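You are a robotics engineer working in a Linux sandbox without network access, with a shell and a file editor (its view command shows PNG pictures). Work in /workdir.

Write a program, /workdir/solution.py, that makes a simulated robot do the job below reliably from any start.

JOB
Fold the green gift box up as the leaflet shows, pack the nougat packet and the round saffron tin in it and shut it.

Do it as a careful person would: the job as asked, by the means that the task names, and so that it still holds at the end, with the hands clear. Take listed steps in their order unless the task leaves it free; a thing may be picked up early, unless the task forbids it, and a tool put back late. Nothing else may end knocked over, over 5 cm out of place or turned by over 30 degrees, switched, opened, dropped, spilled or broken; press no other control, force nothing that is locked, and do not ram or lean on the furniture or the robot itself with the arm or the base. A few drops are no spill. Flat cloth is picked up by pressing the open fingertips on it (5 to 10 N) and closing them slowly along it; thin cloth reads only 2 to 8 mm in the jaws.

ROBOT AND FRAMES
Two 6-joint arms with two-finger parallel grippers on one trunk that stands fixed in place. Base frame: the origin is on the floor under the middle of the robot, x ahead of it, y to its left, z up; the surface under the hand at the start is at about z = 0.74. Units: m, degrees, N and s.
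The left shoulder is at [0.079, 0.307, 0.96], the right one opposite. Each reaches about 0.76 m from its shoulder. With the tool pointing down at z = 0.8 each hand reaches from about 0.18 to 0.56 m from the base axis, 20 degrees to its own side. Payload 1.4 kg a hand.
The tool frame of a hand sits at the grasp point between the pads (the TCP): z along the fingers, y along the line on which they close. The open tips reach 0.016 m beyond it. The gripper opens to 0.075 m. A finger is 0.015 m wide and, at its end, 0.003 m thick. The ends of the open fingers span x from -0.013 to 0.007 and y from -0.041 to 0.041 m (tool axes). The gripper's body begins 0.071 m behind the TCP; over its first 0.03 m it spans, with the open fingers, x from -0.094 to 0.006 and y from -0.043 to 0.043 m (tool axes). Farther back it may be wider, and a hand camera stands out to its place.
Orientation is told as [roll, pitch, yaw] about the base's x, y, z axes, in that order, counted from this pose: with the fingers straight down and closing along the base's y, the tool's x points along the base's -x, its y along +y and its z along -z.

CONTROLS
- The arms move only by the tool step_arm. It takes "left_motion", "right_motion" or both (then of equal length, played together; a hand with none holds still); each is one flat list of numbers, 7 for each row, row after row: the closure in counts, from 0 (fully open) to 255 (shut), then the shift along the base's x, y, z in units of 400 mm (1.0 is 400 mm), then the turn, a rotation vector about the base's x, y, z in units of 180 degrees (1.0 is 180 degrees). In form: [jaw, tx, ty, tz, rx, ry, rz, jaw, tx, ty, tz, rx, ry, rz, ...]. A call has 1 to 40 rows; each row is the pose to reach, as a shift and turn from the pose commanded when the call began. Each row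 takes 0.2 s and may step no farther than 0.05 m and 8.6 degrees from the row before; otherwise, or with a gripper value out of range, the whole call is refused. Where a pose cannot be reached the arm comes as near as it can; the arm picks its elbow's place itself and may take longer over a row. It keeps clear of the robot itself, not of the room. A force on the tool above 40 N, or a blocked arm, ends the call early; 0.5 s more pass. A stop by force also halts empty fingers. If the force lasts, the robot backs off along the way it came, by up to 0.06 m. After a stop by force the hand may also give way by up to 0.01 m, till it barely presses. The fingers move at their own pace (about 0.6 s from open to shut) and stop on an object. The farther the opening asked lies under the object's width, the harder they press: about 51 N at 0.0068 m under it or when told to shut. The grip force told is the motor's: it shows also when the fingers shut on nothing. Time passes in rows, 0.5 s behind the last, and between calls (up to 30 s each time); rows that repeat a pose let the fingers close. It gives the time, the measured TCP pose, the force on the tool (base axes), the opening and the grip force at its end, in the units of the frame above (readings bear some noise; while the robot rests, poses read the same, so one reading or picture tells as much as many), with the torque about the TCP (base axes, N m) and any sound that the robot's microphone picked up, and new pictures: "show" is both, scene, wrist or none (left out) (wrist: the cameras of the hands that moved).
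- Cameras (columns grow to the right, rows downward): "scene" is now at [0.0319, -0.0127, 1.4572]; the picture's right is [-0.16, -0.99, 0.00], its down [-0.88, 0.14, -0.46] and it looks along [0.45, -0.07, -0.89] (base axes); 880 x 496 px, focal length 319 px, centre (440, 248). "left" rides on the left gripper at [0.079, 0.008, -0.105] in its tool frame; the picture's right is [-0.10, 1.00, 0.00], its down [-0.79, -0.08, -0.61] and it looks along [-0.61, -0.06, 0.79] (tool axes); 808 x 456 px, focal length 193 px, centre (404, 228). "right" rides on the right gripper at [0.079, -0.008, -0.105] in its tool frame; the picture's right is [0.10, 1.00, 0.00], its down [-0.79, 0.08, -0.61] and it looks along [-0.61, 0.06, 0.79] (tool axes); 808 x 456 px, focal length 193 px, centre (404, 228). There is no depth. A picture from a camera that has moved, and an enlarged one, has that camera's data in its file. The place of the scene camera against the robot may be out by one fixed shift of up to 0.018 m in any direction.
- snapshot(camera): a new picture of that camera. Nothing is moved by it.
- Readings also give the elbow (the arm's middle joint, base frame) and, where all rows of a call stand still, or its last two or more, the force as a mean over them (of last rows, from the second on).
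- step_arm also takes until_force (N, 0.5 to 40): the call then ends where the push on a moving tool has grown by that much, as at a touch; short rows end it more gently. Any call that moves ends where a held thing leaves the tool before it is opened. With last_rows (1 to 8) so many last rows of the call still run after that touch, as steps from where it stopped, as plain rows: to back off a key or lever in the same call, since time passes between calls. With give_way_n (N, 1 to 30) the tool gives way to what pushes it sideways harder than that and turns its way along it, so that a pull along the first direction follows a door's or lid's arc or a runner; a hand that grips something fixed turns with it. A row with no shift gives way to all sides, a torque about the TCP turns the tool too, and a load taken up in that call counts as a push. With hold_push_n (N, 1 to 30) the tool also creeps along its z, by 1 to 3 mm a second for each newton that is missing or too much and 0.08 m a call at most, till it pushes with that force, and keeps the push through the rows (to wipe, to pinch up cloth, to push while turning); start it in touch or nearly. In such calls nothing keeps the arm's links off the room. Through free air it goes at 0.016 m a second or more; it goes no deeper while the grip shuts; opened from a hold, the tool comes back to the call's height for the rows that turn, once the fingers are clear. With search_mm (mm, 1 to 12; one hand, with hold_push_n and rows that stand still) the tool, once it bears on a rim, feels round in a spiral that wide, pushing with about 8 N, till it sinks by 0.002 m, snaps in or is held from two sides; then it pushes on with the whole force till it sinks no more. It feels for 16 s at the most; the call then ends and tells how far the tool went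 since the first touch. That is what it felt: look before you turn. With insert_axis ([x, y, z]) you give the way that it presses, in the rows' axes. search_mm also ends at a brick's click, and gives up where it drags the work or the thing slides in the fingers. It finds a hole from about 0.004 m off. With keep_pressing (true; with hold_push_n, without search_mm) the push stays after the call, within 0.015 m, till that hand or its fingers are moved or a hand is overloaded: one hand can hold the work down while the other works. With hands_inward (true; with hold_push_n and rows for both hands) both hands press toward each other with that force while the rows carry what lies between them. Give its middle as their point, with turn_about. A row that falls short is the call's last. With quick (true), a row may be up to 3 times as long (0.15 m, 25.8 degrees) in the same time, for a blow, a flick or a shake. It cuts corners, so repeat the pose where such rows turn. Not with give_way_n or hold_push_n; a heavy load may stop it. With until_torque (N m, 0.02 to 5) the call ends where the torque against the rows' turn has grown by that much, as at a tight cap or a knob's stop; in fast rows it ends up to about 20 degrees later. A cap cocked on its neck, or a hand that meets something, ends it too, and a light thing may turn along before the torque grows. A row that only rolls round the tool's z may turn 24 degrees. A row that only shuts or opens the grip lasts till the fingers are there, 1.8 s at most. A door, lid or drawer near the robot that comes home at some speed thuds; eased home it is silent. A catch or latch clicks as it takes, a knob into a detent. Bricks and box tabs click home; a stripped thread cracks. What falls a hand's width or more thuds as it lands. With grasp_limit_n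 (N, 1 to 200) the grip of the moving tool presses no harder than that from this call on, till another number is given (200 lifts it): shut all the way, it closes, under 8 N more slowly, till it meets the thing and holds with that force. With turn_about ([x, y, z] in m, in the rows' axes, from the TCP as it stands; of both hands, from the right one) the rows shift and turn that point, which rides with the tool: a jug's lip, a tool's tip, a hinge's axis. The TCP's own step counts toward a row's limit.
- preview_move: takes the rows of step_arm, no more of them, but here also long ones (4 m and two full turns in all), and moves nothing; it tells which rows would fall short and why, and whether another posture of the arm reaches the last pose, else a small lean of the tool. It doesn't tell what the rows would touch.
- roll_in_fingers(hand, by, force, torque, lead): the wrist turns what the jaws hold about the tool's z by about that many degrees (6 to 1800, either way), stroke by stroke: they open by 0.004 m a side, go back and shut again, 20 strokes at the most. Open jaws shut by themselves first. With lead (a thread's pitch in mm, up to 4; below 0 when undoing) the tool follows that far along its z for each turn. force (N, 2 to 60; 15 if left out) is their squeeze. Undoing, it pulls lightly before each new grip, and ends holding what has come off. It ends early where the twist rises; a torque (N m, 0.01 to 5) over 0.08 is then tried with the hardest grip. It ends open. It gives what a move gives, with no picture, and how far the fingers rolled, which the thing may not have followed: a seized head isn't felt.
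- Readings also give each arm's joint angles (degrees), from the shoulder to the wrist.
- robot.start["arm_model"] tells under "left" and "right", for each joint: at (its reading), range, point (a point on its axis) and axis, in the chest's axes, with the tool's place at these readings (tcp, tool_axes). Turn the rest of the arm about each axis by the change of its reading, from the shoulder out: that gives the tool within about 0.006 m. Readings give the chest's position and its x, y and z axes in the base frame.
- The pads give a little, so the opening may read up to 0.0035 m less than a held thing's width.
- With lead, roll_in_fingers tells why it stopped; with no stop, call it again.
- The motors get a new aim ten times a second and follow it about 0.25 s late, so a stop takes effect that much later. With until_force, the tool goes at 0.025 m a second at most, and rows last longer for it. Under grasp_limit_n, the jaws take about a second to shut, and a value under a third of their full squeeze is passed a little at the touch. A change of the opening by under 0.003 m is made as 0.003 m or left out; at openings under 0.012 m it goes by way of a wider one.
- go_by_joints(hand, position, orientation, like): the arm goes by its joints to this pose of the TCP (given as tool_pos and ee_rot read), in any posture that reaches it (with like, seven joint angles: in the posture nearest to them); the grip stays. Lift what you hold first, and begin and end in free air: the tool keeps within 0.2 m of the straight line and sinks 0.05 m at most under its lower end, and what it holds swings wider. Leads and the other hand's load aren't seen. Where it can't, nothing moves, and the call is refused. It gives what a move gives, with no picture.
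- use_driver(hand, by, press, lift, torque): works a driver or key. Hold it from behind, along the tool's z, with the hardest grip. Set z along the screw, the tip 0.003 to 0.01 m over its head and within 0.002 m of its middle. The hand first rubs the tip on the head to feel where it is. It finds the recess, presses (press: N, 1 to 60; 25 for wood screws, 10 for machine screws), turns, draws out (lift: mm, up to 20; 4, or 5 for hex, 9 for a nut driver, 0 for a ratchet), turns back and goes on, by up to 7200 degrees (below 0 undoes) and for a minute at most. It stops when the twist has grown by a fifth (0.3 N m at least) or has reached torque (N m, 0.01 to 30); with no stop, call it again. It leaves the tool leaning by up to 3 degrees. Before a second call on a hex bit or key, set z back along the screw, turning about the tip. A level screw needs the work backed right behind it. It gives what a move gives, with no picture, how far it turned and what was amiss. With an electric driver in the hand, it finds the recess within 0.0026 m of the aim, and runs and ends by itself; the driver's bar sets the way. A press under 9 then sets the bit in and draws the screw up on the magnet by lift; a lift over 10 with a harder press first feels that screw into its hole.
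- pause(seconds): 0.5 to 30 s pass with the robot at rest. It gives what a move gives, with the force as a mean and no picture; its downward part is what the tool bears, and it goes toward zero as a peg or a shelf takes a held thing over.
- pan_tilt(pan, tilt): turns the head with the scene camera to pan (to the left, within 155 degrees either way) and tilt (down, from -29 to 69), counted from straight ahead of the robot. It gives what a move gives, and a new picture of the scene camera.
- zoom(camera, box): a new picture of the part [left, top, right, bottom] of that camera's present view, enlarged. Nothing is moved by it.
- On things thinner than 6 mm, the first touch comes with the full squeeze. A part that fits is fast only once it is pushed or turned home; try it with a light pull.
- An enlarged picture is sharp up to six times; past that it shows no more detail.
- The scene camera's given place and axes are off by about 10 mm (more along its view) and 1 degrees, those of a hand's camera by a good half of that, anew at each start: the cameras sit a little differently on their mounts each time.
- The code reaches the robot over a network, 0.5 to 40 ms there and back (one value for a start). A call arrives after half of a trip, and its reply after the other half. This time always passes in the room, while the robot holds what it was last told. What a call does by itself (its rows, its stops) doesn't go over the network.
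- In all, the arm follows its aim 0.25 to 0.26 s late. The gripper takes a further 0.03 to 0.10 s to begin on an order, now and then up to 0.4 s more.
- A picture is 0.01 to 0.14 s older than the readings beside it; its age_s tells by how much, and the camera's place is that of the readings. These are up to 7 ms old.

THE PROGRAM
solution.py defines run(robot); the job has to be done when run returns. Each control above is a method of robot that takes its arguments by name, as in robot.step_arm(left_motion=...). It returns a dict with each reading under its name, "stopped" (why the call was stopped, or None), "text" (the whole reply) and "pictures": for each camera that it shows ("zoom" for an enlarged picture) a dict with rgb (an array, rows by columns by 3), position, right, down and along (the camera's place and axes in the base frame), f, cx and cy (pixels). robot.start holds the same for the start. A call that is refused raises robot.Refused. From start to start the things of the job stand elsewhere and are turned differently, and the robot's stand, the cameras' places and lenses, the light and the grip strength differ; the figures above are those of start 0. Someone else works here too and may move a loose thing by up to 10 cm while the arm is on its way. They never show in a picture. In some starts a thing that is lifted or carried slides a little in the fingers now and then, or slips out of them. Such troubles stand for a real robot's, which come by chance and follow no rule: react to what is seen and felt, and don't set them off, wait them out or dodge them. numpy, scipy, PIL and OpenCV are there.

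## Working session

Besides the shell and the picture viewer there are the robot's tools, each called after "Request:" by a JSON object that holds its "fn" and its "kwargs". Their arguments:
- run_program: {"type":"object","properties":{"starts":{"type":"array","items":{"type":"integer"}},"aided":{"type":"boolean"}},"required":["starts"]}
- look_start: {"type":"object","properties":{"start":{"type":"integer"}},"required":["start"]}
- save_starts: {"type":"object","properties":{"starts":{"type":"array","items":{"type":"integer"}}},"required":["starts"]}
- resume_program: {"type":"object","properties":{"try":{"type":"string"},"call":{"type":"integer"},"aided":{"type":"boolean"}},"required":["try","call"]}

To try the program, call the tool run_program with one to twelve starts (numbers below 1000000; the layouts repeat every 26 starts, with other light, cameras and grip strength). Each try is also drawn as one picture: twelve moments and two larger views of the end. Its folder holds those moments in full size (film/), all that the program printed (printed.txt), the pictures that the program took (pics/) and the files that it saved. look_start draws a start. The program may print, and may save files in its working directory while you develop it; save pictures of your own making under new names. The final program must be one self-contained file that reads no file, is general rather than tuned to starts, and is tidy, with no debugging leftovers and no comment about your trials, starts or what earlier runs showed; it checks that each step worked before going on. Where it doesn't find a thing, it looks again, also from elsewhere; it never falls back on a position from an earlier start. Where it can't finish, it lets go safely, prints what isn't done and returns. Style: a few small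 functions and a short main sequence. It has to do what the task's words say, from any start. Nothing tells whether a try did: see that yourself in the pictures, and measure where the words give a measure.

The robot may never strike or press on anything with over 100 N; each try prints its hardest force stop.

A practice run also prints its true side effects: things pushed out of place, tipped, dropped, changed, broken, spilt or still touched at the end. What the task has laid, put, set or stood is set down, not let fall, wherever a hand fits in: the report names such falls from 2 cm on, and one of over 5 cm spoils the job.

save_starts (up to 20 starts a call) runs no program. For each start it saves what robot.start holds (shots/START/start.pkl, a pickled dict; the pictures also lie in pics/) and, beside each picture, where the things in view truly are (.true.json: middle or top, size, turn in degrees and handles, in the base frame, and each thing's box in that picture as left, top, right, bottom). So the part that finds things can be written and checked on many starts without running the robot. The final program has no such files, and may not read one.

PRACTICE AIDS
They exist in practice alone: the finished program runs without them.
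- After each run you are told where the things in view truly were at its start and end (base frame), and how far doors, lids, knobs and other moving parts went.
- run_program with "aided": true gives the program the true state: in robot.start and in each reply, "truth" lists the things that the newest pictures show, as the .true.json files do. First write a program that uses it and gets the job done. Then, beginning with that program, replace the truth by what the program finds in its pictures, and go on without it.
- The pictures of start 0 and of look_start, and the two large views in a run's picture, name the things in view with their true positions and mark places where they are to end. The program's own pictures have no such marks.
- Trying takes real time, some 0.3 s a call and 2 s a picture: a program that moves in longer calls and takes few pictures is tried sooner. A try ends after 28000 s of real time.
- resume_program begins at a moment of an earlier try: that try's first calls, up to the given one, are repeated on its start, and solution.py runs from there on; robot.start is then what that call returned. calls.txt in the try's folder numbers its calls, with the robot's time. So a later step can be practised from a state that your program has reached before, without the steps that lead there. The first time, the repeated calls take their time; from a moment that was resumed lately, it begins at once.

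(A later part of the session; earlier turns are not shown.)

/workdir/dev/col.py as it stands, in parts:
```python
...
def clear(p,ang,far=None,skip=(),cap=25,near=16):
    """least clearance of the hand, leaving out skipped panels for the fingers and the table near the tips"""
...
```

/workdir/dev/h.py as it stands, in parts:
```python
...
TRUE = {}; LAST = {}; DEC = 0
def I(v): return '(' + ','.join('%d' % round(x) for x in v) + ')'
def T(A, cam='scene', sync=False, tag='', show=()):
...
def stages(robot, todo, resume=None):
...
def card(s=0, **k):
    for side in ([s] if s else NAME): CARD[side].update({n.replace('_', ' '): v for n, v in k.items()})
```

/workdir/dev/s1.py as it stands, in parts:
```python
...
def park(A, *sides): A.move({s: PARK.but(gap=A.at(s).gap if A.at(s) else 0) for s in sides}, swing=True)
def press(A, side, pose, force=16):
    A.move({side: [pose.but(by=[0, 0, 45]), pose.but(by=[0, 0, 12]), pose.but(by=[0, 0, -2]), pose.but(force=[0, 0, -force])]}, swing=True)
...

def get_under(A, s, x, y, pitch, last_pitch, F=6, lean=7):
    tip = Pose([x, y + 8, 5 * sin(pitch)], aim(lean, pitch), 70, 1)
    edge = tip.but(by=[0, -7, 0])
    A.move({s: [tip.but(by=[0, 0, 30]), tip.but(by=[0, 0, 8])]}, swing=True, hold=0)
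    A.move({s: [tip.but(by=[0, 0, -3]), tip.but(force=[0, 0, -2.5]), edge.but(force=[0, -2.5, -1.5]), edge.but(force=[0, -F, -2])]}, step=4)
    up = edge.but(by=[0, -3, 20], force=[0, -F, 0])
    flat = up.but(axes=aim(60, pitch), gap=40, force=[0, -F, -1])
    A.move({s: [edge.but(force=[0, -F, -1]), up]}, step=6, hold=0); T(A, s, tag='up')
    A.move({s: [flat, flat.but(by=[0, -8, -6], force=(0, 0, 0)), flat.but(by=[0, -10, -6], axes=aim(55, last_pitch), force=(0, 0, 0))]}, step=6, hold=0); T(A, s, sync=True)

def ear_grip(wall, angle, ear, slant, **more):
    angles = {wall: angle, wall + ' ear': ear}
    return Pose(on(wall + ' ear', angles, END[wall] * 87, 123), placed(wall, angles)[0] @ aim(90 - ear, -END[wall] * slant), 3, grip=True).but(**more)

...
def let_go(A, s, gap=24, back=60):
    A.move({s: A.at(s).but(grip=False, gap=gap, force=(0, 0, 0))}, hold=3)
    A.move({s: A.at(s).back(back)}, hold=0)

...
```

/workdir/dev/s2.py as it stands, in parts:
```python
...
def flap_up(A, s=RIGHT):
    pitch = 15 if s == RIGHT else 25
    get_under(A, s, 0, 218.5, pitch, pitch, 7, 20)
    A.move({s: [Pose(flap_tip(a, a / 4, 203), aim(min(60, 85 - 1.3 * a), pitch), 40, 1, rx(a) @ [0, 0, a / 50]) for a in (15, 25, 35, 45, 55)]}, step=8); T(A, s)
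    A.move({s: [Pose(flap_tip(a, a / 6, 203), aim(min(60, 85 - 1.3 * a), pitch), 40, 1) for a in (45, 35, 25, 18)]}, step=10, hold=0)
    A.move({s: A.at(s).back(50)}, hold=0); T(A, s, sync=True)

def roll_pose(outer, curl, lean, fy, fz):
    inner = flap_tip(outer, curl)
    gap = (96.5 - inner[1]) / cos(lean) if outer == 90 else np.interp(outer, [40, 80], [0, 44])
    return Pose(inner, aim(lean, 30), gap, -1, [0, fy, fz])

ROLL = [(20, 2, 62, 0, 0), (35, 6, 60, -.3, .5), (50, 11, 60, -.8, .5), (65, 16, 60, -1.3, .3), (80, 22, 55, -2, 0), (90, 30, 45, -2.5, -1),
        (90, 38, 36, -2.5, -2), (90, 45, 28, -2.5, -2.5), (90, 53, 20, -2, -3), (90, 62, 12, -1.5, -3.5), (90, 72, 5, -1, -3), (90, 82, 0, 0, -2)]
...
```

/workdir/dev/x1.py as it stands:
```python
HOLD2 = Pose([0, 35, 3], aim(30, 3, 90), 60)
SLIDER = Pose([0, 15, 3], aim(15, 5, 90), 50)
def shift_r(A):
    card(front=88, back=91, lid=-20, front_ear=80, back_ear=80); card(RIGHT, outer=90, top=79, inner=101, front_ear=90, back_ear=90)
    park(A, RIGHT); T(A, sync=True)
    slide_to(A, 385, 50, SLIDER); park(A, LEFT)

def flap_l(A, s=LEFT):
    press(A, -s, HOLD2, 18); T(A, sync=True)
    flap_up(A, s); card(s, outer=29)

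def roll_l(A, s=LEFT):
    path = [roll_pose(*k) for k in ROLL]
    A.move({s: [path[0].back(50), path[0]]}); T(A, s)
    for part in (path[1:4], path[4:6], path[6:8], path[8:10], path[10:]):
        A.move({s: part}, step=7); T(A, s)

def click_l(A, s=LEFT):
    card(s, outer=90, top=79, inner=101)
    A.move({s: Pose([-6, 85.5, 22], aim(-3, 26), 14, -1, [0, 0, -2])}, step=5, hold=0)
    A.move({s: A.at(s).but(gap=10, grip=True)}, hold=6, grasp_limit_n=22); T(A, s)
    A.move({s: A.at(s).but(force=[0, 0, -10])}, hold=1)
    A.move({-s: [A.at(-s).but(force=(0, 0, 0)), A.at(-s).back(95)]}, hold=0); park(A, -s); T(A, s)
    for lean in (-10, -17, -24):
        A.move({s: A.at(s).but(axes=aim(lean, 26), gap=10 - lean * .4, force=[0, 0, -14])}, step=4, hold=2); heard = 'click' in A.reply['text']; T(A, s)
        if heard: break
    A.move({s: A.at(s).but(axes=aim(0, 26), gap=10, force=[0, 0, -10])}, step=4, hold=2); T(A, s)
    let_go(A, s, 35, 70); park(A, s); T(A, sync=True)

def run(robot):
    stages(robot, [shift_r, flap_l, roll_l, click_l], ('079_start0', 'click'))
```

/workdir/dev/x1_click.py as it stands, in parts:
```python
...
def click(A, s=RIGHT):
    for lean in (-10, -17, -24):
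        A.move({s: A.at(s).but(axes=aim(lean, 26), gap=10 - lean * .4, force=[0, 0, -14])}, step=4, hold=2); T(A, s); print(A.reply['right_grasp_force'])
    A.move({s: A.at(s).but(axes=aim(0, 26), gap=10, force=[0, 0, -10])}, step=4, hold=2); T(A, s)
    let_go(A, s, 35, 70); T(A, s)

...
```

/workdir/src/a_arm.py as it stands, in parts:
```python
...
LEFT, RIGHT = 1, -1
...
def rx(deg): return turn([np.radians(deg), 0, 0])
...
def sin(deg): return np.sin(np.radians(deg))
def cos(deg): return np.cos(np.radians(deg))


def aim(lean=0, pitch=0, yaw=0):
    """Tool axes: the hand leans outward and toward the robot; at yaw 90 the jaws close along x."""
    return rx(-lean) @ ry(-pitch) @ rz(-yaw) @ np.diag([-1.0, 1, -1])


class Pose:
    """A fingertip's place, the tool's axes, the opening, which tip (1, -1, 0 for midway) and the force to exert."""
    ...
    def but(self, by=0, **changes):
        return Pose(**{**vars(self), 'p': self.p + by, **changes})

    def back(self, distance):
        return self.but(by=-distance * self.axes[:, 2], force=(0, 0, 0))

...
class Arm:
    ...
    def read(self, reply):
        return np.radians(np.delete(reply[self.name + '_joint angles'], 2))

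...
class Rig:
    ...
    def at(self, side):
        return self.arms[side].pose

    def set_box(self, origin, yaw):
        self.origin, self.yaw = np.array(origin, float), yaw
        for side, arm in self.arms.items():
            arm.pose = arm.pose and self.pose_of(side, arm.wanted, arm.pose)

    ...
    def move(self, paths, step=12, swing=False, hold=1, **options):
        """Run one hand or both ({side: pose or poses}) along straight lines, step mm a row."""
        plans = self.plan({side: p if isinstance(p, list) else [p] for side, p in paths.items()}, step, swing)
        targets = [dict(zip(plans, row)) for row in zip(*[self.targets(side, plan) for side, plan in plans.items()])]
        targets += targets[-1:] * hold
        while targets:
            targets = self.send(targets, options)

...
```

View /workdir/pics/a.png

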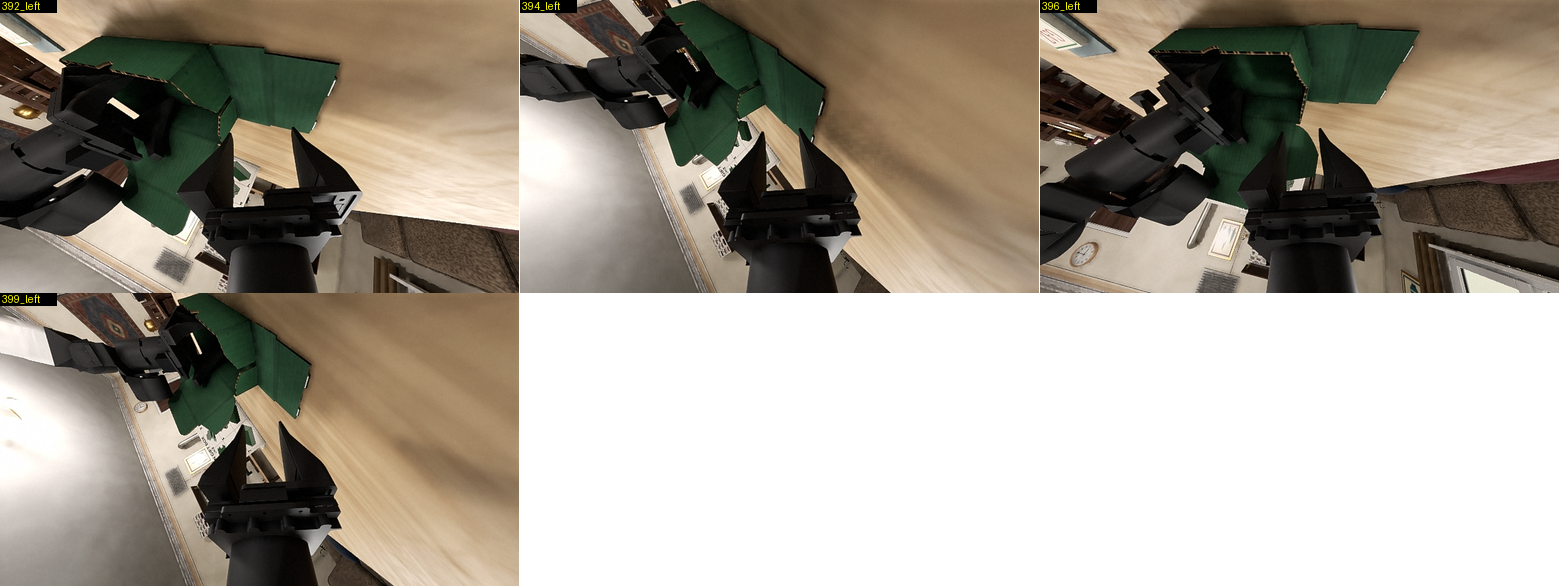

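```bash
cd /workdir; python3 - <<'E'
s=open('dev/x1.py').read()
s=s.replace("SLIDER = Pose([0, 15, 3], aim(15, 5, 90), 50)","SLIDER = Pose([0, 0, 3], aim(0, 24), 70)")
s=s[:s.index('def run(')]+'''
def edge_try(A, s, x, y, lean, pitch, F, down):
    tip = Pose([x, y + 8, 5 * sin(pitch)], aim(lean, pitch), 70, 1)
    edge = tip.but(by=[0, -7, 0])
    A.move({s: [tip.but(by=[0, 0, 30]), tip.but(by=[0, 0, 8])]}, swing=True, hold=0)
    A.move({s: [tip.but(by=[0, 0, -3]), tip.but(force=[0, 0, -down]), edge.but(force=[0, -2.5, -down]), edge.but(force=[0, -F, -down])]}, step=4)
    a = A.tip(s) - edge.p
    A.move({s: [edge.but(force=[0, -F, -1]), edge.but(by=[0, -3, 20], force=[0, -F, 0])]}, step=6, hold=0)
    LAST.clear(); LAST.update({k: v['now'] for k, v in TRUE.items() if 'now' in v and not ('left' in k and 'wall' in k)}); T(A, s, tag=str((lean, pitch, F, down)) + I(a))
    A.move({s: [tip.but(by=[0, 10, 25])]}, hold=0)

def tries(A, s=LEFT):
    press(A, -s, HOLD2, 18); T(A, sync=True)
    for lean, pitch in ((20, 25), (7, 25), (20, 10), (7, 10), (0, 10)):
        for F, down in ((7, 2), (7, 4), (5, 3)):
            edge_try(A, s, 0, 218.5, lean, pitch, F, down)

def run(robot):
    stages(robot, [shift_r, tries], ('079_start0', 'click'))
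'''
open('dev/x1.py','w').write(s)
E
./b.sh src/a_arm.py src/b_card.py dev/h.py dev/s1.py dev/s2.py dev/x1.py; python3 dev/dry.py
```

```text
[345, 50, 740.0]
   slide_to:410<shift_r:586 LR=7@12/13
   lift:401<slide_to:411 LR=6@4/9
   edge_try:615<tries:625 l wing/body=2@6/8
   edge_try:617<tries:625 l wing/body=-0@4/5
   edge_try:615<tries:625 l wing/body=2@6/9
   edge_try:617<tries:625 l wing/body=-0@4/6
   edge_try:615<tries:625 l wing/body=2@6/9
   edge_try:617<tries:625 l wing/body=-0@4/5
ok
```

```bash
cd /workdir; sed -i 's/((20, 25), (7, 25), (20, 10), (7, 10), (0, 10))/((20, 25), (7, 25), (20, 10), (12, 15))/' dev/x1.py; ./b.sh src/a_arm.py src/b_card.py dev/h.py dev/s1.py dev/s2.py dev/x1.py; python3 dev/dry.py
```

```text
[345, 50, 740.0]
   slide_to:410<shift_r:586 LR=7@12/13
   lift:401<slide_to:411 LR=6@4/9
ok
```

Request:
{"fn": "resume_program", "kwargs": {"try": "079_start0", "call": 310, "aided": true}}

```text
start 0: the program ran to its end; ended at 599 s after 7 calls; force stops 0; side effects: none; picture: runs/082_start0/film.png
truly, at the start (base frame, m): green gift box middle [0.345, 0.05, 0.741], turned -90.0 degrees; nougat packet middle [0.385, -0.315, 0.756], turned -75.0 degrees; green gift box inside top [0.349, 0.05, 0.743], turned -90.0 degrees; round saffron tin middle [0.296, -0.338, 0.756], turned -75.0 degrees; sweets board middle [0.339, -0.327, 0.744], turned -75.0 degrees; green gift box left inner wall middle [0.345, 0.238, 0.741], turned to 0.0 degrees (shut 90.0, open 0.0); green gift box left wall top middle [0.345, 0.206, 0.741], turned to 0.0 degrees (shut 90.0, open 0.0); green gift box right inner wall middle [0.345, -0.138, 0.741], turned to 0.0 degrees (shut 90.0, open 0.0); green gift box left outer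 wall middle [0.345, 0.173, 0.741], turned to -0.0 degrees (shut 90.0, open 0.0); green gift box right wall top middle [0.345, -0.106, 0.741], turned to 0.0 degrees (shut 90.0, open 0.0); green gift box left front ear middle [0.26, 0.165, 0.741], turned to -0.0 degrees (shut 90.0, open 0.0); green gift box right outer wall middle [0.345, -0.073, 0.741], turned to -0.0 degrees (shut 90.0, open 0.0); green gift box left back ear middle [0.43, 0.165, 0.741], turned to 0.0 degrees (shut 90.0, open 0.0); green gift box right back ear middle [0.43, -0.065, 0.741], turned to 0.0 degrees (shut 90.0, open 0.0); green gift box right front ear middle [0.26, -0.065, 0.741], turned to -0.0 degrees (shut 90.0, open 0.0); green gift box right lid wing middle [0.516, -0.054, 0.741], turned to 0.0 degrees (shut 90.0, open 0.0)
truly, at the end (base frame, m): green gift box middle [0.395, 0.06, 0.741], turned -82.0 degrees; nougat packet middle [0.385, -0.315, 0.756], turned -75.0 degrees; green gift box inside top [0.399, 0.061, 0.743], turned -82.0 degrees; round saffron tin middle [0.296, -0.338, 0.756], turned -75.0 degrees; green gift box front wall middle [0.338, 0.052, 0.771], turned to 88.0 degrees (shut 90.0, open 0.0); green gift box right wall top middle [0.408, -0.029, 0.801], turned to 78.1 degrees (shut 90.0, open 0.0); green gift box right inner wall middle [0.407, -0.025, 0.773], turned to 101.1 degrees (shut 90.0, open 0.0); green gift box right front ear middle [0.376, -0.034, 0.771], turned to 89.5 degrees (shut 90.0, open 0.0); green gift box right outer wall middle [0.408, -0.032, 0.771], turned to 89.6 degrees (shut 90.0, open 0.0); green gift box back wall middle [0.45, 0.069, 0.771], turned to 91.0 degrees (shut 90.0, open 0.0); green gift box lid middle [0.466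, 0.071, 0.853], turned to -18.7 degrees (shut 90.0, open 0.0); green gift box right lid wing middle [0.483, -0.031, 0.853], turned to -3.1 degrees (shut 90.0, open 0.0); green gift box left front ear middle [0.348, 0.15, 0.771], turned to 75.8 degrees (shut 90.0, open 0.0); green gift box left back ear middle [0.412, 0.159, 0.769], turned to 79.2 degrees (shut 90.0, open 0.0); green gift box left lid wing middle [0.451, 0.174, 0.853], turned to -1.2 degrees (shut 90.0, open 0.0); green gift box left outer wall middle [0.377, 0.182, 0.742], turned to 0.0 degrees (shut 90.0, open 0.0)
truly, parts that move: green gift box left inner wall turns from 90 (shut) to 0 (open) degrees: 0 at the start, 0 to 0 on the way, -0 at the end; green gift box left wall top turns from 90 (shut) to 0 (open) degrees: 0 at the start, 0 to 0.4 on the way, 0.4 at the end; green gift box right inner wall turns from 90 (shut) to 0 (open) degrees: 0 at the start, 0 to 101.1 on the way, 101.1 at the end; green gift box left outer wall turns from 90 (shut) to 0 (open) degrees: -0 at the start, -0 to -0 on the way, 0 at the end; green gift box right wall top turns from 90 (shut) to 0 (open) degrees: 0 at the start, 0 to 78.1 on the way, 78.1 at the end; green gift box left front ear turns from 90 (shut) to 0 (open) degrees: -0 at the start, -0 to 75.9 on the way, 75.8 at the end; green gift box right outer wall turns from 90 (shut) to 0 (open) degrees: -0 at the start, -0 to 89.7 on the way, 89.6 at the end; green gift box left back ear turns from 90 (shut) to 0 (open) degrees: 0 at the start, 0 to 79.3 on the way, 79.2 at the end
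T312  LBE=79 LFE=76 RFE=90 RIW=101 RLW=-3 ROW=90 RWT=78 box (-6,-9,1) 0 tilt 0 |
  !315 ['left hand out of reach, approached as far as the arm can: row 8 (row 8: the arm would meet the other arm; short by 0.005 m and 0.0 degrees)']
FAILED a move ended early: left hand out of reach, approached as far as the arm can: row 8 (row 8: the arm would meet the other arm; short by 0.005 m and 0.0 degrees) [('shift_r', 586), ('slide_to', 411), ('lift', 401), ('move', 238)]
```

```bash
cd /workdir; sed -i 's/^PARK = .*/PARK = Pose([-30, 260, 190], aim(20, 10, 20))/' dev/s1.py; python3 - <<'E'
s=open('dev/x1.py').read()
a=s.index('def shift_r'); b=s.index('def flap_l')
s=s[:a]+'''def click(A, s, to):
    for lean in (-10, -17, -24):
        A.move({s: A.at(s).but(axes=aim(lean, 26), gap=10 - lean * .4, force=[0, 0, -14])}, step=4, hold=2); heard = 'click' in A.reply['text']; T(A, s)
        if heard: break
    A.move({s: A.at(s).but(axes=aim(0, 26), gap=10, force=[0, 0, -2])}, step=4, hold=0)
    goal = np.array([*to, 740.]); held = A.at(s)
    A.set_box(goal, 0)
    A.move({s: held}, hold=2)
    let_go(A, s, 35, 70); T(A, s, sync=True)

def shift_r(A):
    card(front=88, back=91, lid=-20, front_ear=80, back_ear=80); card(RIGHT, outer=90, top=79, inner=101, front_ear=90, back_ear=90)
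    click(A, RIGHT, (390, 50)); park(A, LEFT, RIGHT)

'''+s[b:]
s=s.replace("('079_start0', 'click')","('079_start0', 'seat')")
open('dev/x1.py','w').write(s)
E
./b.sh src/a_arm.py src/b_card.py dev/h.py dev/s1.py dev/s2.py dev/x1.py; python3 dev/dry.py
```

```text
[345, 50, 740.0]
ok
```

Request:
{"fn": "resume_program", "kwargs": {"try": "079_start0", "call": 299, "aided": true}}

```text
start 0: the program ran to its end; ended at 673 s after 72 calls; force stops 0; side effects: gift box is still touched; picture: runs/083_start0/film.png
truly, at the start (base frame, m): green gift box middle [0.345, 0.05, 0.741], turned -90.0 degrees; nougat packet middle [0.385, -0.315, 0.756], turned -75.0 degrees; green gift box inside top [0.349, 0.05, 0.743], turned -90.0 degrees; round saffron tin middle [0.296, -0.338, 0.756], turned -75.0 degrees; sweets board middle [0.339, -0.327, 0.744], turned -75.0 degrees; green gift box left inner wall middle [0.345, 0.238, 0.741], turned to 0.0 degrees (shut 90.0, open 0.0); green gift box left wall top middle [0.345, 0.206, 0.741], turned to 0.0 degrees (shut 90.0, open 0.0); green gift box right inner wall middle [0.345, -0.138, 0.741], turned to 0.0 degrees (shut 90.0, open 0.0); green gift box left outer wall middle [0.345, 0.173, 0.741], turned to -0.0 degrees (shut 90.0, open 0.0); green gift box right wall top middle [0.345, -0.106, 0.741], turned to 0.0 degrees (shut 90.0, open 0.0); green gift box left front ear middle [0.26, 0.165, 0.741], turned to -0.0 degrees (shut 90.0, open 0.0); green gift box right outer wall middle [0.345, -0.073, 0.741], turned to -0.0 degrees (shut 90.0, open 0.0); green gift box left back ear middle [0.43, 0.165, 0.741], turned to 0.0 degrees (shut 90.0, open 0.0); green gift box right back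 ear middle [0.43, -0.065, 0.741], turned to 0.0 degrees (shut 90.0, open 0.0); green gift box right front ear middle [0.26, -0.065, 0.741], turned to -0.0 degrees (shut 90.0, open 0.0); green gift box right lid wing middle [0.516, -0.054, 0.741], turned to 0.0 degrees (shut 90.0, open 0.0)
truly, at the end (base frame, m): green gift box middle [0.385, 0.047, 0.741], turned -88.0 degrees; nougat packet middle [0.385, -0.315, 0.756], turned -75.0 degrees; green gift box inside top [0.389, 0.047, 0.743], turned -88.0 degrees; round saffron tin middle [0.296, -0.338, 0.756], turned -75.0 degrees; green gift box right inner wall middle [0.387, -0.04, 0.773], turned to 101.0 degrees (shut 90.0, open 0.0); green gift box left inner wall middle [0.379, 0.235, 0.742], turned to 0.7 degrees (shut 90.0, open 0.0); green gift box right outer wall middle [0.388, -0.047, 0.771], turned to 89.6 degrees (shut 90.0, open 0.0); green gift box right front ear middle [0.355, -0.044, 0.771], turned to 89.5 degrees (shut 90.0, open 0.0); green gift box right wall top middle [0.387, -0.043, 0.801], turned to 78.2 degrees (shut 90.0, open 0.0); green gift box left wall top middle [0.38, 0.203, 0.742], turned to 0.6 degrees (shut 90.0, open 0.0); green gift box front wall middle [0.327, 0.045, 0.771], turned to 88.0 degrees (shut 90.0, open 0.0); green gift box back wall middle [0.441, 0.048, 0.771], turned to 91.2 degrees (shut 90.0, open 0.0); green gift box left outer wall middle [0.381, 0.17, 0.742], turned to 0.0 degrees (shut 90.0, open 0.0); green gift box left front ear middle [0.348, 0.142, 0.77], turned to 76.0 degrees (shut 90.0, open 0.0); green gift box left back ear middle [0.413, 0.142, 0.769], turned to 79.4 degrees (shut 90.0, open 0.0); green gift box lid middle [0.458, 0.049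, 0.852], turned to -20.4 degrees (shut 90.0, open 0.0)
truly, parts that move: green gift box left inner wall turns from 90 (shut) to 0 (open) degrees: 0 at the start, 0 to 5.4 on the way, 0.7 at the end; green gift box left wall top turns from 90 (shut) to 0 (open) degrees: 0 at the start, 0 to 5.9 on the way, 0.6 at the end; green gift box right inner wall turns from 90 (shut) to 0 (open) degrees: 0 at the start, 0 to 110.7 on the way, 101 at the end; green gift box left outer wall turns from 90 (shut) to 0 (open) degrees: -0 at the start, -0 to 6.2 on the way, 0 at the end; green gift box right wall top turns from 90 (shut) to 0 (open) degrees: 0 at the start, 0 to 79.4 on the way, 78.2 at the end; green gift box left front ear turns from 90 (shut) to 0 (open) degrees: -0 at the start, -0 to 76.1 on the way, 76 at the end; green gift box right outer wall turns from 90 (shut) to 0 (open) degrees: -0 at the start, -0 to 90.4 on the way, 89.6 at the end; green gift box left back ear turns from 90 (shut) to 0 (open) degrees: 0 at the start, 0 to 79.5 on the way, 79.4 at the end
T301  BW=91 FW=83 L=-21 LBE=80 LFE=76 RFE=90 RIW=106 RLW=-3 ROW=90 RWT=74 box (3,7,0) 0 tilt 0 | r(2,-10,0) w11
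  !302 ['heard: click, click']
T303  RIW=101 RWT=79 box (3,7,0) 0 tilt 0 | r(2,-9,-2) w15
T308  FW=88 RWT=78 box (-4,-1,0) 2 tilt 0 | r(-1,2,-2) w35
== shift_r ends at call 309
T311   | r(-7,2,-1) w59
T315 (20, 25, 7, 2)(-5,-5,-1) LIW=5 LOW=4 LWT=5 | l(-5,-4,-2) w71 r(-8,1,-1) w59
T320 (20, 25, 7, 4)(-6,-6,-1) LIW=4 LOW=5 LWT=5 | l(-5,-5,0) w71 r(-8,2,-1) w59
T325 (20, 25, 5, 3)(-6,-6,-1) LIW=3 LOW=6 LWT=4 | l(-4,-5,-1) w70 r(-8,3,-1) w59
T330 (7, 25, 7, 2)(-4,-6,-2) LIW=5 LOW=5 LWT=6 | l(-3,-6,-1) w71 r(-8,3,-1) w59
T335 (7, 25, 7, 4)(-7,-7,-2) LIW=4 LOW=5 LWT=4 box (-1,-2,0) 0 tilt 0 | l(-5,-6,-3) w71 r(-8,3,-1) w59
T340 (7, 25, 5, 3)(-6,-6,-2) LIW=3 LOW=6 LWT=4 box (-1,-2,0) 0 tilt 0 | l(-5,-5,-4) w70 r(-9,3,-1) w59
T345 (20, 10, 7, 2)(-4,-8,-1) LIW=4 LOW=6 LWT=4 box (-1,-2,0) 0 tilt 0 | l(-3,-6,-1) w71 r(-9,3,-1) w59
T350 (20, 10, 7, 4)(-4,-8,-1) LIW=4 LOW=6 LWT=4 box (-1,-2,0) 0 tilt 0 | l(-3,-7,-1) w70 r(-9,4,-1) w59
T355 (20, 10, 5, 3)(-4,-7,-1) LIW=3 LOW=6 LWT=4 box (-1,-2,0) 0 tilt 0 | l(-4,-6,-2) w70 r(-9,4,-1) w59
T360 (12, 15, 7, 2)(-3,-8,-1) LIW=4 LOW=6 LWT=5 box (-1,-2,0) 0 tilt 0 | l(-2,-7,-1) w71 r(-9,4,-1) w59
T365 (12, 15, 7, 4)(-6,-8,-2) LIW=4 LOW=5 LWT=5 box (-1,-2,0) 0 tilt 0 | l(-5,-7,-2) w71 r(-9,4,-1) w59
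T370 (12, 15, 5, 3)(-7,-7,-2) LIW=4 LOW=6 LWT=4 box (-1,-2,0) 0 tilt 0 | l(-6,-6,-2) w70 r(-9,4,-1) w59
== tries ends at call 371
```

```bash
cd /workdir; python3 - <<'E'
s=open('dev/s1.py').read()
a=s.index('def get_under'); b=s.index('def ear_grip')
s=s[:a]+'''def get_under(A, s, x, y, pitch, last_pitch, F=6, lean=7):
    for down in (2.5, 4, 3, 5):
        edge = Pose([x, y + 1, 5 * sin(pitch)], aim(lean, pitch), 70, 1)
        tip, up = edge.but(by=[0, 9, 0]), edge.but(by=[0, -3, 20], force=[0, -F, 0])
        A.move({s: [tip.but(by=[0, 0, 30]), tip.but(by=[0, 0, 8])]}, swing=True, hold=0)
        A.move({s: [tip.but(by=[0, 0, -3]), tip.but(force=[0, 0, -down]), edge.but(force=[0, -2.5, -down]), edge.but(force=[0, -F, -down])]}, step=4)
        A.move({s: [edge.but(force=[0, -F, -1]), up]}, step=6, hold=0); T(A, s, tag='up')
        if A.tip(s)[1] > y - 19: break
        A.move({s: tip.but(by=[0, 0, 30])}, hold=0)
    flat = up.but(axes=aim(60, last_pitch), gap=40, force=[0, -F, -1])
    A.move({s: [flat, flat.but(by=[0, -8, -6], force=(0, 0, 0)), flat.but(by=[0, -10, -6], axes=aim(55, last_pitch), force=(0, 0, 0))]}, step=6, hold=0); T(A, s, sync=True)

'''+s[b:]
open('dev/s1.py','w').write(s)
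s=open('dev/s2.py').read()
s=s.replace("pitch = 15 if s == RIGHT else 25","pitch = 15")
s=s.replace("return Pose(inner, aim(lean, 30), gap, -1, [0, fy, fz])","return Pose(inner, aim(lean, np.interp(lean, [30, 60], [28, 16])), gap, -1, [0, fy, fz])")
open('dev/s2.py','w').write(s)
s=open('dev/x1.py').read()
s=s[:s.index('def click_l')]+'''def click_l(A, s=LEFT):
    card(s, outer=90, top=79, inner=101)
    A.move({s: Pose([-6, 85.5, 22], aim(-3, 26), 14, -1, [0, 0, -2])}, step=5, hold=0)
    A.move({s: A.at(s).but(gap=10, grip=True)}, hold=6, grasp_limit_n=22); T(A, s)
    A.move({s: A.at(s).but(force=[0, 0, -10])}, hold=1)
    A.move({-s: [A.at(-s).but(force=(0, 0, 0)), A.at(-s).back(95)]}, hold=0); park(A, -s); T(A, s)
    click(A, s, (390, 50)); park(A, s); T(A, sync=True)

def run(robot):
    card(front=88, back=91, lid=-20, front_ear=80, back_ear=80); card(RIGHT, outer=90, top=79, inner=101, front_ear=90, back_ear=90)
    stages(robot, [flap_l, roll_l, click_l], ('083_start0', 'shift_r'))
'''
open('dev/x1.py','w').write(s)
E
./b.sh src/a_arm.py src/b_card.py dev/h.py dev/s1.py dev/s2.py dev/x1.py; python3 dev/dry.py
```

```text
[345, 50, 740.0]
ok
```

Request:
{"fn": "resume_program", "kwargs": {"try": "083_start0", "call": 309, "aided": true}}

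```text
start 0: the program ran to its end; ended at 652 s after 45 calls; force stops 0; side effects: none; picture: runs/084_start0/film.png
truly, at the start (base frame, m): green gift box middle [0.345, 0.05, 0.741], turned -90.0 degrees; nougat packet middle [0.385, -0.315, 0.756], turned -75.0 degrees; green gift box inside top [0.349, 0.05, 0.743], turned -90.0 degrees; round saffron tin middle [0.296, -0.338, 0.756], turned -75.0 degrees; sweets board middle [0.339, -0.327, 0.744], turned -75.0 degrees; green gift box left inner wall middle [0.345, 0.238, 0.741], turned to 0.0 degrees (shut 90.0, open 0.0); green gift box left wall top middle [0.345, 0.206, 0.741], turned to 0.0 degrees (shut 90.0, open 0.0); green gift box right inner wall middle [0.345, -0.138, 0.741], turned to 0.0 degrees (shut 90.0, open 0.0); green gift box left outer wall middle [0.345, 0.173, 0.741], turned to -0.0 degrees (shut 90.0, open 0.0); green gift box right wall top middle [0.345, -0.106, 0.741], turned to 0.0 degrees (shut 90.0, open 0.0); green gift box left front ear middle [0.26, 0.165, 0.741], turned to -0.0 degrees (shut 90.0, open 0.0); green gift box right outer wall middle [0.345, -0.073, 0.741], turned to -0.0 degrees (shut 90.0, open 0.0); green gift box left back ear middle [0.43, 0.165, 0.741], turned to 0.0 degrees (shut 90.0, open 0.0); green gift box right back ear middle [0.43, -0.065, 0.741], turned to 0.0 degrees (shut 90.0, open 0.0); green gift box right front ear middle [0.26, -0.065, 0.741], turned to -0.0 degrees (shut 90.0, open 0.0); green gift box right lid wing middle [0.516, -0.054, 0.741], turned to 0.0 degrees (shut 90.0, open 0.0)
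truly, at the end (base frame, m): green gift box middle [0.38, 0.06, 0.741], turned -86.0 degrees; nougat packet middle [0.385, -0.315, 0.756], turned -75.0 degrees; green gift box inside top [0.384, 0.06, 0.743], turned -86.0 degrees; round saffron tin middle [0.296, -0.338, 0.756], turned -75.0 degrees; green gift box left lid wing middle [0.446, 0.169, 0.853], turned to -1.2 degrees (shut 90.0, open 0.0); green gift box left inner wall middle [0.366, 0.248, 0.742], turned to 0.4 degrees (shut 90.0, open 0.0); green gift box right lid wing middle [0.462, -0.038, 0.853], turned to -3.1 degrees (shut 90.0, open 0.0); sweets board middle [0.339, -0.327, 0.744], turned -75.0 degrees; green gift box left wall top middle [0.368, 0.216, 0.742], turned to 0.2 degrees (shut 90.0, open 0.0); green gift box right wall top middle [0.386, -0.03, 0.801], turned to 78.2 degrees (shut 90.0, open 0.0); green gift box left front ear middle [0.334, 0.163, 0.77], turned to 49.6 degrees (shut 90.0, open 0.0); green gift box left back ear middle [0.406, 0.164, 0.769], turned to 61.7 degrees (shut 90.0, open 0.0); green gift box left outer wall middle [0.371, 0.183, 0.741], turned to -0.0 degrees (shut 90.0, open 0.0); green gift box right outer wall middle [0.387, -0.033, 0.771], turned to 89.6 degrees (shut 90.0, open 0.0); green gift box right front ear middle [0.354, -0.032, 0.771], turned to 89.5 degrees (shut 90.0, open 0.0); green gift box right inner wall middle [0.386, -0.026, 0.773], turned to 101.0 degrees (shut 90.0, open 0.0)
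truly, parts that move: green gift box left inner wall turns from 90 (shut) to 0 (open) degrees: 0 at the start, 0 to 4.4 on the way, 0.4 at the end; green gift box left wall top turns from 90 (shut) to 0 (open) degrees: 0 at the start, 0 to 4.8 on the way, 0.2 at the end; green gift box right inner wall turns from 90 (shut) to 0 (open) degrees: 0 at the start, 0 to 110.7 on the way, 101 at the end; green gift box left outer wall turns from 90 (shut) to 0 (open) degrees: -0 at the start, -0 to 5.4 on the way, -0 at the end; green gift box right wall top turns from 90 (shut) to 0 (open) degrees: 0 at the start, 0 to 79.4 on the way, 78.2 at the end; green gift box left front ear turns from 90 (shut) to 0 (open) degrees: -0 at the start, -0 to 76.1 on the way, 49.6 at the end; green gift box right outer wall turns from 90 (shut) to 0 (open) degrees: -0 at the start, -0 to 90.4 on the way, 89.6 at the end; green gift box left back ear turns from 90 (shut) to 0 (open) degrees: 0 at the start, 0 to 79.5 on the way, 61.7 at the end
T311  BW=91 FW=88 L=-20 LBE=79 LFE=76 RFE=90 RIW=101 RLW=-3 ROW=90 RWT=78 | r(-7,2,-1) w59
T315 up LIW=4 LOW=5 LWT=5 | l(-4,-5,-1) w71 r(-8,1,-1) w59
T317  LIW=0 LOW=-0 LWT=0 box (-1,-2,0) 0 tilt 0 | l(1,0,1) w40 r(-8,3,-1) w59
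T319   | l(2,-7,1) w40 r(-9,3,-1) w59
T322   | l(0,0,-1) w40 r(-9,3,-1) w59
== flap_l ends at call 322
T324   | l(-2,1,-2) w0 r(-9,3,-1) w59
T326   | l(-3,-3,2) w27 r(-9,4,-1) w59
T328   | l(-5,-4,0) w55 r(-9,4,-1) w59
T330  LFE=73 | l(-5,-6,1) w52 r(-9,4,-1) w59
T332  LFE=60 | l(-6,-1,-4) w43 r(-9,4,-1) w59
T334  LFE=50 | l(-5,2,-5) w23 r(-9,4,-1) w59
== roll_l ends at call 334
T337  LFE=57 | l(-7,3,-5) w0 r(-9,4,-1) w59
T341  LFE=33 box (-3,3,0) 2 tilt 0 | l(-21,12,-18) w0
T343  LFE=38 box (-4,4,0) 3 tilt 0 | l(-22,10,-20) w0
T345  LFE=49 box (-4,4,0) 3 tilt 0 | l(-22,9,-22) w0
T347  box (-4,4,0) 3 tilt 0 | l(-22,7,-23) w0
T352  LBE=62 box (-10,10,0) 4 tilt 0 | l(1,0,-1) w35
T354   |
== click_l ends at call 354
```

```bash
cd /workdir; python3 - <<'E'
s=open('dev/s1.py').read()
a=s.index('def get_under'); b=s.index('def ear_grip')
s=s[:a]+'''def pry(A, s, x, arc, axes, push):
    """Lift a flat panel's edge with a finger's friction along the arc (y, z, slope) till its crease keeps a bend, then get under it."""
    y = arc[0][0]
    edge = Pose([x, y + 1, 5 * abs(axes[2, 0])], axes, 70, 1)
    beside = edge.but(by=[0, 9, 0])
    rising = [edge.but(p=edge.p + [0, at - y, z], force=rx(slope) @ [0, -push, 0]) for at, z, slope in arc]
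    A.move({s: [beside.but(by=[0, 0, 30]), beside.but(by=[0, 0, 8])]}, swing=True, hold=0)
    for down in (2.5, 4, 3, 5):
        A.move({s: [beside.but(by=[0, 0, -3]), beside.but(force=[0, 0, -down]), edge.but(force=[0, -2.5, -down]), edge.but(force=[0, -push, -down])]}, step=4)
        A.move({s: rising[:2]}, step=6); T(A, s, tag='up')
        if A.tip(s)[1] > rising[1].p[1] - 15: break
        A.move({s: [beside.but(by=[0, 0, 30]), beside.but(by=[0, 0, 8])]}, hold=0)
    A.move({s: rising[2:]}, step=6); T(A, s, tag='top')
    low = Pose([x, y + 14, 3], aim(44, 10), 40, 1)
    A.move({s: [rising[-1].but(force=(0, 0, 0)), low.but(by=[0, 4, 30], axes=axes), low.but(by=[0, 0, 8]), low]}, hold=0); T(A, s, tag='rest', sync=True)
    A.move({s: A.at(s).but(p=[x, y - 15, 3])}, step=6, hold=0)

EAR_ARC = [(90 + 54 * cos(a), 54 * sin(a), a) for a in (0, 18, 28, 38, 48)]
FLAP_ARC = [(218.5, 0, 0), (215.5, 20, 5), (208, 36, 14), (199, 48, 22), (189, 57, 28)]

'''+s[b:]
open('dev/s1.py','w').write(s)
s=open('dev/x1.py').read()
a=s.index('def flap_l'); b=s.index('def click_l')
s=s[:a]+'''def flap_l(A, s=LEFT):
    press(A, -s, HOLD2, 18); T(A, sync=True)
    pry(A, s, 0, FLAP_ARC, aim(15, 15), 7); T(A, s)

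def roll_l(A, s=LEFT):
    path = [roll_pose(*k) for k in ROLL]
    A.move({s: [Pose([-3, 199, 22], aim(50, 14), 20, 1), path[0].but(by=[0, -3, 0])]}, step=7); T(A, s)
    for part in (path[1:4], path[4:6], path[6:8], path[8:10], path[10:]):
        A.move({s: part}, step=7); T(A, s)

'''+s[b:]
open('dev/x1.py','w').write(s)
E
./b.sh src/a_arm.py src/b_card.py dev/h.py dev/s1.py dev/s2.py dev/x1.py; python3 dev/dry.py
```

```text
[345, 50, 740.0]
ok
```

Request:
{"fn": "resume_program", "kwargs": {"try": "083_start0", "call": 309, "aided": true}}

```text
start 0: the program ran to its end; ended at 648 s after 44 calls; force stops 0; side effects: none; picture: runs/085_start0/film.png
truly, at the start (base frame, m): green gift box middle [0.345, 0.05, 0.741], turned -90.0 degrees; nougat packet middle [0.385, -0.315, 0.756], turned -75.0 degrees; green gift box inside top [0.349, 0.05, 0.743], turned -90.0 degrees; round saffron tin middle [0.296, -0.338, 0.756], turned -75.0 degrees; sweets board middle [0.339, -0.327, 0.744], turned -75.0 degrees; green gift box left inner wall middle [0.345, 0.238, 0.741], turned to 0.0 degrees (shut 90.0, open 0.0); green gift box left wall top middle [0.345, 0.206, 0.741], turned to 0.0 degrees (shut 90.0, open 0.0); green gift box right inner wall middle [0.345, -0.138, 0.741], turned to 0.0 degrees (shut 90.0, open 0.0); green gift box left outer wall middle [0.345, 0.173, 0.741], turned to -0.0 degrees (shut 90.0, open 0.0); green gift box right wall top middle [0.345, -0.106, 0.741], turned to 0.0 degrees (shut 90.0, open 0.0); green gift box left front ear middle [0.26, 0.165, 0.741], turned to -0.0 degrees (shut 90.0, open 0.0); green gift box right outer wall middle [0.345, -0.073, 0.741], turned to -0.0 degrees (shut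 90.0, open 0.0); green gift box left back ear middle [0.43, 0.165, 0.741], turned to 0.0 degrees (shut 90.0, open 0.0); green gift box right back ear middle [0.43, -0.065, 0.741], turned to 0.0 degrees (shut 90.0, open 0.0); green gift box right front ear middle [0.26, -0.065, 0.741], turned to -0.0 degrees (shut 90.0, open 0.0); green gift box right lid wing middle [0.516, -0.054, 0.741], turned to 0.0 degrees (shut 90.0, open 0.0)
truly, at the end (base frame, m): green gift box middle [0.372, 0.047, 0.741], turned -97.0 degrees; nougat packet middle [0.385, -0.315, 0.756], turned -75.0 degrees; green gift box inside top [0.376, 0.047, 0.743], turned -97.0 degrees; round saffron tin middle [0.296, -0.338, 0.756], turned -75.0 degrees; green gift box right lid wing middle [0.437, -0.065, 0.852], turned to -3.1 degrees (shut 90.0, open 0.0); green gift box left inner wall middle [0.392, 0.205, 0.785], turned to 2.0 degrees (shut 90.0, open 0.0); green gift box left lid wing middle [0.462, 0.141, 0.852], turned to -1.2 degrees (shut 90.0, open 0.0); green gift box right wall top middle [0.361, -0.042, 0.801], turned to 78.1 degrees (shut 90.0, open 0.0); green gift box left wall top middle [0.391, 0.199, 0.753], turned to 69.3 degrees (shut 90.0, open 0.0); sweets board middle [0.339, -0.327, 0.744], turned -75.0 degrees; green gift box right outer wall middle [0.36, -0.045, 0.771], turned to 89.6 degrees (shut 90.0, open 0.0); green gift box left front ear middle [0.352, 0.146, 0.769], turned to 77.0 degrees (shut 90.0, open 0.0); green gift box right inner wall middle [0.361, -0.038, 0.773], turned to 101.0 degrees (shut 90.0, open 0.0); green gift box left outer wall middle [0.387, 0.169, 0.746], turned to 8.2 degrees (shut 90.0, open 0.0); green gift box right front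 ear middle [0.33, -0.038, 0.769], turned to 89.5 degrees (shut 90.0, open 0.0); green gift box left back ear middle [0.417, 0.14, 0.77], turned to 72.9 degrees (shut 90.0, open 0.0)
truly, parts that move: green gift box left inner wall turns from 90 (shut) to 0 (open) degrees: 0 at the start, 0 to 15 on the way, 2 at the end; green gift box left wall top turns from 90 (shut) to 0 (open) degrees: 0 at the start, 0 to 137.1 on the way, 69.3 at the end; green gift box right inner wall turns from 90 (shut) to 0 (open) degrees: 0 at the start, 0 to 101 on the way, 101 at the end; green gift box left outer wall turns from 90 (shut) to 0 (open) degrees: -0 at the start, -0 to 25.6 on the way, 8.2 at the end; green gift box right wall top turns from 90 (shut) to 0 (open) degrees: 0 at the start, 0 to 78.2 on the way, 78.1 at the end; green gift box left front ear turns from 90 (shut) to 0 (open) degrees: -0 at the start, -0 to 96.6 on the way, 77 at the end; green gift box right outer wall turns from 90 (shut) to 0 (open) degrees: -0 at the start, -0 to 89.6 on the way, 89.6 at the end; green gift box left back ear turns from 90 (shut) to 0 (open) degrees: 0 at the start, 0 to 97.8 on the way, 72.9 at the end
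T311  BW=91 FW=88 L=-20 LBE=79 LFE=76 RFE=90 RIW=101 RLW=-3 ROW=90 RWT=78 | r(-7,2,-1) w59
T315 up LIW=5 LOW=5 LWT=5 | l(-2,-5,-1) w71 r(-8,1,-1) w59
T317 top LIW=15 LOW=2 LWT=44 | l(-1,-6,-2) w70 r(-8,2,-1) w59
T319 rest LIW=0 LOW=0 LWT=17 | l(2,1,-2) w40 r(-7,2,-1) w59
T321   | l(-3,1,-2) w40 r(-7,2,-1) w59
== flap_l ends at call 321
T323  LIW=4 LWT=26 box (-2,0,1) 1 tilt 0 | l(-3,6,-10) w2 r(-9,2,-1) w59
T325  BW=89 LIW=13 LOW=22 LWT=74 box (-2,0,0) 1 tilt 0 | l(0,0,0) w27 r(-9,2,-1) w59
T327  LBE=98 LFE=97 LIW=10 LOW=26 LWT=116 box (-2,0,0) 1 tilt 0 | l(-2,0,10) w55 r(-9,2,-1) w59
T329  LBE=91 LFE=91 LOW=8 LWT=137 box (-2,0,0) 1 tilt 0 | l(-4,-4,-1) w52 r(-10,3,-1) w59
T331  LBE=80 LFE=80 LIW=2 LWT=70 box (-2,0,0) 1 tilt 0 | l(-10,2,-7) w44 r(-10,3,-1) w59
T333  LFE=78 box (-2,0,0) 1 tilt 0 | l(-7,5,-6) w23 r(-9,2,-1) w59
== roll_l ends at call 333
T336  LFE=91 box (-2,0,0) 1 tilt 0 | l(-7,-1,-6) w3 r(-9,2,-1) w59
T340  box (-2,0,1) 1 tilt 0 | l(-8,-1,-7) w3
T342  FW=90 box (-2,-3,1) 2 tilt 0 | l(-9,-6,-9) w5
T344  LFE=90 box (-3,-11,1) 3 tilt 0 | l(-11,-12,-11) w8
T346  LBE=77 LFE=86 box (-1,-16,0) 3 tilt 0 | l(-10,-14,-13) w12
T351  LBE=73 LFE=77 box (-18,-3,0) -7 tilt 0 | l(-2,1,-3) w36
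T353   |
== click_l ends at call 353
```

```bash
cd /workdir; python3 - <<'E'
s=open('dev/s1.py').read()
s=s.replace("def pry(A, s, x, arc, axes, push):","def pry(A, s, x, arc, axes, push, gap):")
s=s.replace("low = Pose([x, y + 14, 3], aim(44, 10), 40, 1)","low = Pose([x, y + 14, 3], aim(44, 10), gap, 1)")
s=s.replace("low.but(by=[0, 4, 30], axes=axes), low.but(by=[0, 0, 8]), low]}, hold=0)","low.but(by=[0, 4, 30], axes=axes, gap=70), low.but(by=[0, 4, 14], gap=70), low.but(by=[0, 4, 8]), low]}, hold=0)")
open('dev/s1.py','w').write(s)
s=open('dev/x1.py').read()
s=s.replace("aim(15, 15), 7)","aim(15, 15), 7, 0)")
a=s.index('def roll_l'); b=s.index('def click_l')
s=s[:a]+'''def roll_l(A, s=LEFT):
    path = [roll_pose(*k) for k in [(10, 10, 50, 0, .5), (22, 12, 60, 0, 1), (36, 14, 60, -.3, 1), (50, 16, 60, -.8, .7), (65, 19, 60, -1.3, .3)] + ROLL[4:]]
    for part in (path[:2], path[2:4], path[4:6], path[6:8], path[8:10], path[10:]):
        A.move({s: part}, step=7); T(A, s)

'''+s[b:]
open('dev/x1.py','w').write(s)
E
./b.sh src/a_arm.py src/b_card.py dev/h.py dev/s1.py dev/s2.py dev/x1.py; python3 dev/dry.py
```

```text
[345, 50, 740.0]
ok
```

Request:
{"fn": "resume_program", "kwargs": {"try": "083_start0", "call": 309, "aided": true}}

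```text
start 0: the program ran to its end; ended at 649 s after 44 calls; force stops 0; side effects: none; picture: runs/086_start0/film.png
truly, at the start (base frame, m): green gift box middle [0.345, 0.05, 0.741], turned -90.0 degrees; nougat packet middle [0.385, -0.315, 0.756], turned -75.0 degrees; green gift box inside top [0.349, 0.05, 0.743], turned -90.0 degrees; round saffron tin middle [0.296, -0.338, 0.756], turned -75.0 degrees; sweets board middle [0.339, -0.327, 0.744], turned -75.0 degrees; green gift box left inner wall middle [0.345, 0.238, 0.741], turned to 0.0 degrees (shut 90.0, open 0.0); green gift box left wall top middle [0.345, 0.206, 0.741], turned to 0.0 degrees (shut 90.0, open 0.0); green gift box right inner wall middle [0.345, -0.138, 0.741], turned to 0.0 degrees (shut 90.0, open 0.0); green gift box left outer wall middle [0.345, 0.173, 0.741], turned to -0.0 degrees (shut 90.0, open 0.0); green gift box right wall top middle [0.345, -0.106, 0.741], turned to 0.0 degrees (shut 90.0, open 0.0); green gift box left front ear middle [0.26, 0.165, 0.741], turned to -0.0 degrees (shut 90.0, open 0.0); green gift box right outer wall middle [0.345, -0.073, 0.741], turned to -0.0 degrees (shut 90.0, open 0.0); green gift box left back ear middle [0.43, 0.165, 0.741], turned to 0.0 degrees (shut 90.0, open 0.0); green gift box right back ear middle [0.43, -0.065, 0.741], turned to 0.0 degrees (shut 90.0, open 0.0); green gift box right front ear middle [0.26, -0.065, 0.741], turned to -0.0 degrees (shut 90.0, open 0.0); green gift box right lid wing middle [0.516, -0.054, 0.741], turned to 0.0 degrees (shut 90.0, open 0.0)
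truly, at the end (base frame, m): green gift box middle [0.384, 0.052, 0.741], turned -92.0 degrees; nougat packet middle [0.385, -0.315, 0.756], turned -75.0 degrees; green gift box inside top [0.388, 0.052, 0.743], turned -92.0 degrees; round saffron tin middle [0.296, -0.338, 0.756], turned -75.0 degrees; green gift box left inner wall middle [0.39, 0.208, 0.784], turned to 3.3 degrees (shut 90.0, open 0.0); green gift box right lid wing middle [0.458, -0.055, 0.852], turned to -3.1 degrees (shut 90.0, open 0.0); green gift box left lid wing middle [0.466, 0.152, 0.852], turned to -1.2 degrees (shut 90.0, open 0.0); green gift box right wall top middle [0.38, -0.038, 0.801], turned to 78.1 degrees (shut 90.0, open 0.0); green gift box left wall top middle [0.39, 0.204, 0.752], turned to 74.1 degrees (shut 90.0, open 0.0); sweets board middle [0.339, -0.327, 0.744], turned -75.0 degrees; green gift box right outer wall middle [0.38, -0.042, 0.771], turned to 89.6 degrees (shut 90.0, open 0.0); green gift box left front ear middle [0.356, 0.149, 0.769], turned to 76.2 degrees (shut 90.0, open 0.0); green gift box right inner wall middle [0.38, -0.034, 0.773], turned to 101.1 degrees (shut 90.0, open 0.0); green gift box left outer wall middle [0.389, 0.175, 0.745], turned to 6.6 degrees (shut 90.0, open 0.0); green gift box left back ear middle [0.42, 0.145, 0.77], turned to 79.4 degrees (shut 90.0, open 0.0); green gift box tuck flap middle [0.49, 0.047, 0.927], turned to -0.0 degrees (shut 90.0, open 0.0)
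truly, parts that move: green gift box left inner wall turns from 90 (shut) to 0 (open) degrees: 0 at the start, 0 to 16.5 on the way, 3.3 at the end; green gift box left wall top turns from 90 (shut) to 0 (open) degrees: 0 at the start, 0 to 139.7 on the way, 74.1 at the end; green gift box right inner wall turns from 90 (shut) to 0 (open) degrees: 0 at the start, 0 to 101.1 on the way, 101.1 at the end; green gift box left outer wall turns from 90 (shut) to 0 (open) degrees: -0 at the start, -0 to 25.7 on the way, 6.6 at the end; green gift box right wall top turns from 90 (shut) to 0 (open) degrees: 0 at the start, 0 to 78.2 on the way, 78.1 at the end; green gift box left front ear turns from 90 (shut) to 0 (open) degrees: -0 at the start, -0 to 91.4 on the way, 76.2 at the end; green gift box right outer wall turns from 90 (shut) to 0 (open) degrees: -0 at the start, -0 to 89.6 on the way, 89.6 at the end; green gift box left back ear turns from 90 (shut) to 0 (open) degrees: 0 at the start, 0 to 91.4 on the way, 79.4 at the end
T311  BW=91 FW=88 L=-20 LBE=79 LFE=76 RFE=90 RIW=101 RLW=-3 ROW=90 RWT=78 | r(-7,2,0) w59
T315 up LIW=4 LOW=5 LWT=5 | l(-2,-5,-1) w71 r(-7,2,0) w59
T317 top LIW=16 LOW=2 LWT=42 | l(-2,-6,-2) w70 r(-8,2,-1) w59
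T319 rest LIW=2 LOW=0 LWT=16 | l(-4,-1,-2) w0 r(-8,2,-1) w59
T321   | l(-3,2,-2) w0 r(-8,2,-1) w59
== flap_l ends at call 321
T323  LIW=8 LOW=14 LWT=29 | l(2,2,-3) w0 r(-7,2,-1) w59
T325  BW=89 LBE=81 LIW=15 LOW=26 LWT=54 | l(-1,1,-1) w11 r(-8,3,-1) w59
T327  LBE=80 LIW=13 LOW=22 LWT=105 | l(-2,-2,1) w44 r(-8,3,-1) w59
T329  LBE=89 LFE=89 LIW=12 LOW=12 LWT=128 | l(-4,-2,3) w55 r(-8,3,-1) w59
T331  LBE=91 LFE=91 LOW=5 LWT=140 | l(-5,-4,-3) w51 r(-8,2,-1) w59
T333  LBE=80 LFE=78 LIW=3 LOW=6 LWT=74 | l(-7,6,-7) w24 r(-8,2,-1) w59
== roll_l ends at call 333
T336  LFE=91 | l(-7,0,-5) w3 r(-8,2,-1) w59
T340   | l(-8,0,-6) w3
T342  FW=90 box (0,-6,0) 1 tilt 0 | l(-10,-7,-9) w4
T344  LFE=87 box (0,-6,0) 1 tilt 0 | l(-9,-4,-11) w9
T346  LFE=83 box (2,-14,0) 2 tilt 0 | l(-8,-10,-12) w13
T351  LFE=76 box (-6,2,0) -2 tilt 0 | l(-1,1,-1) w35
T353   |
== click_l ends at call 353
```

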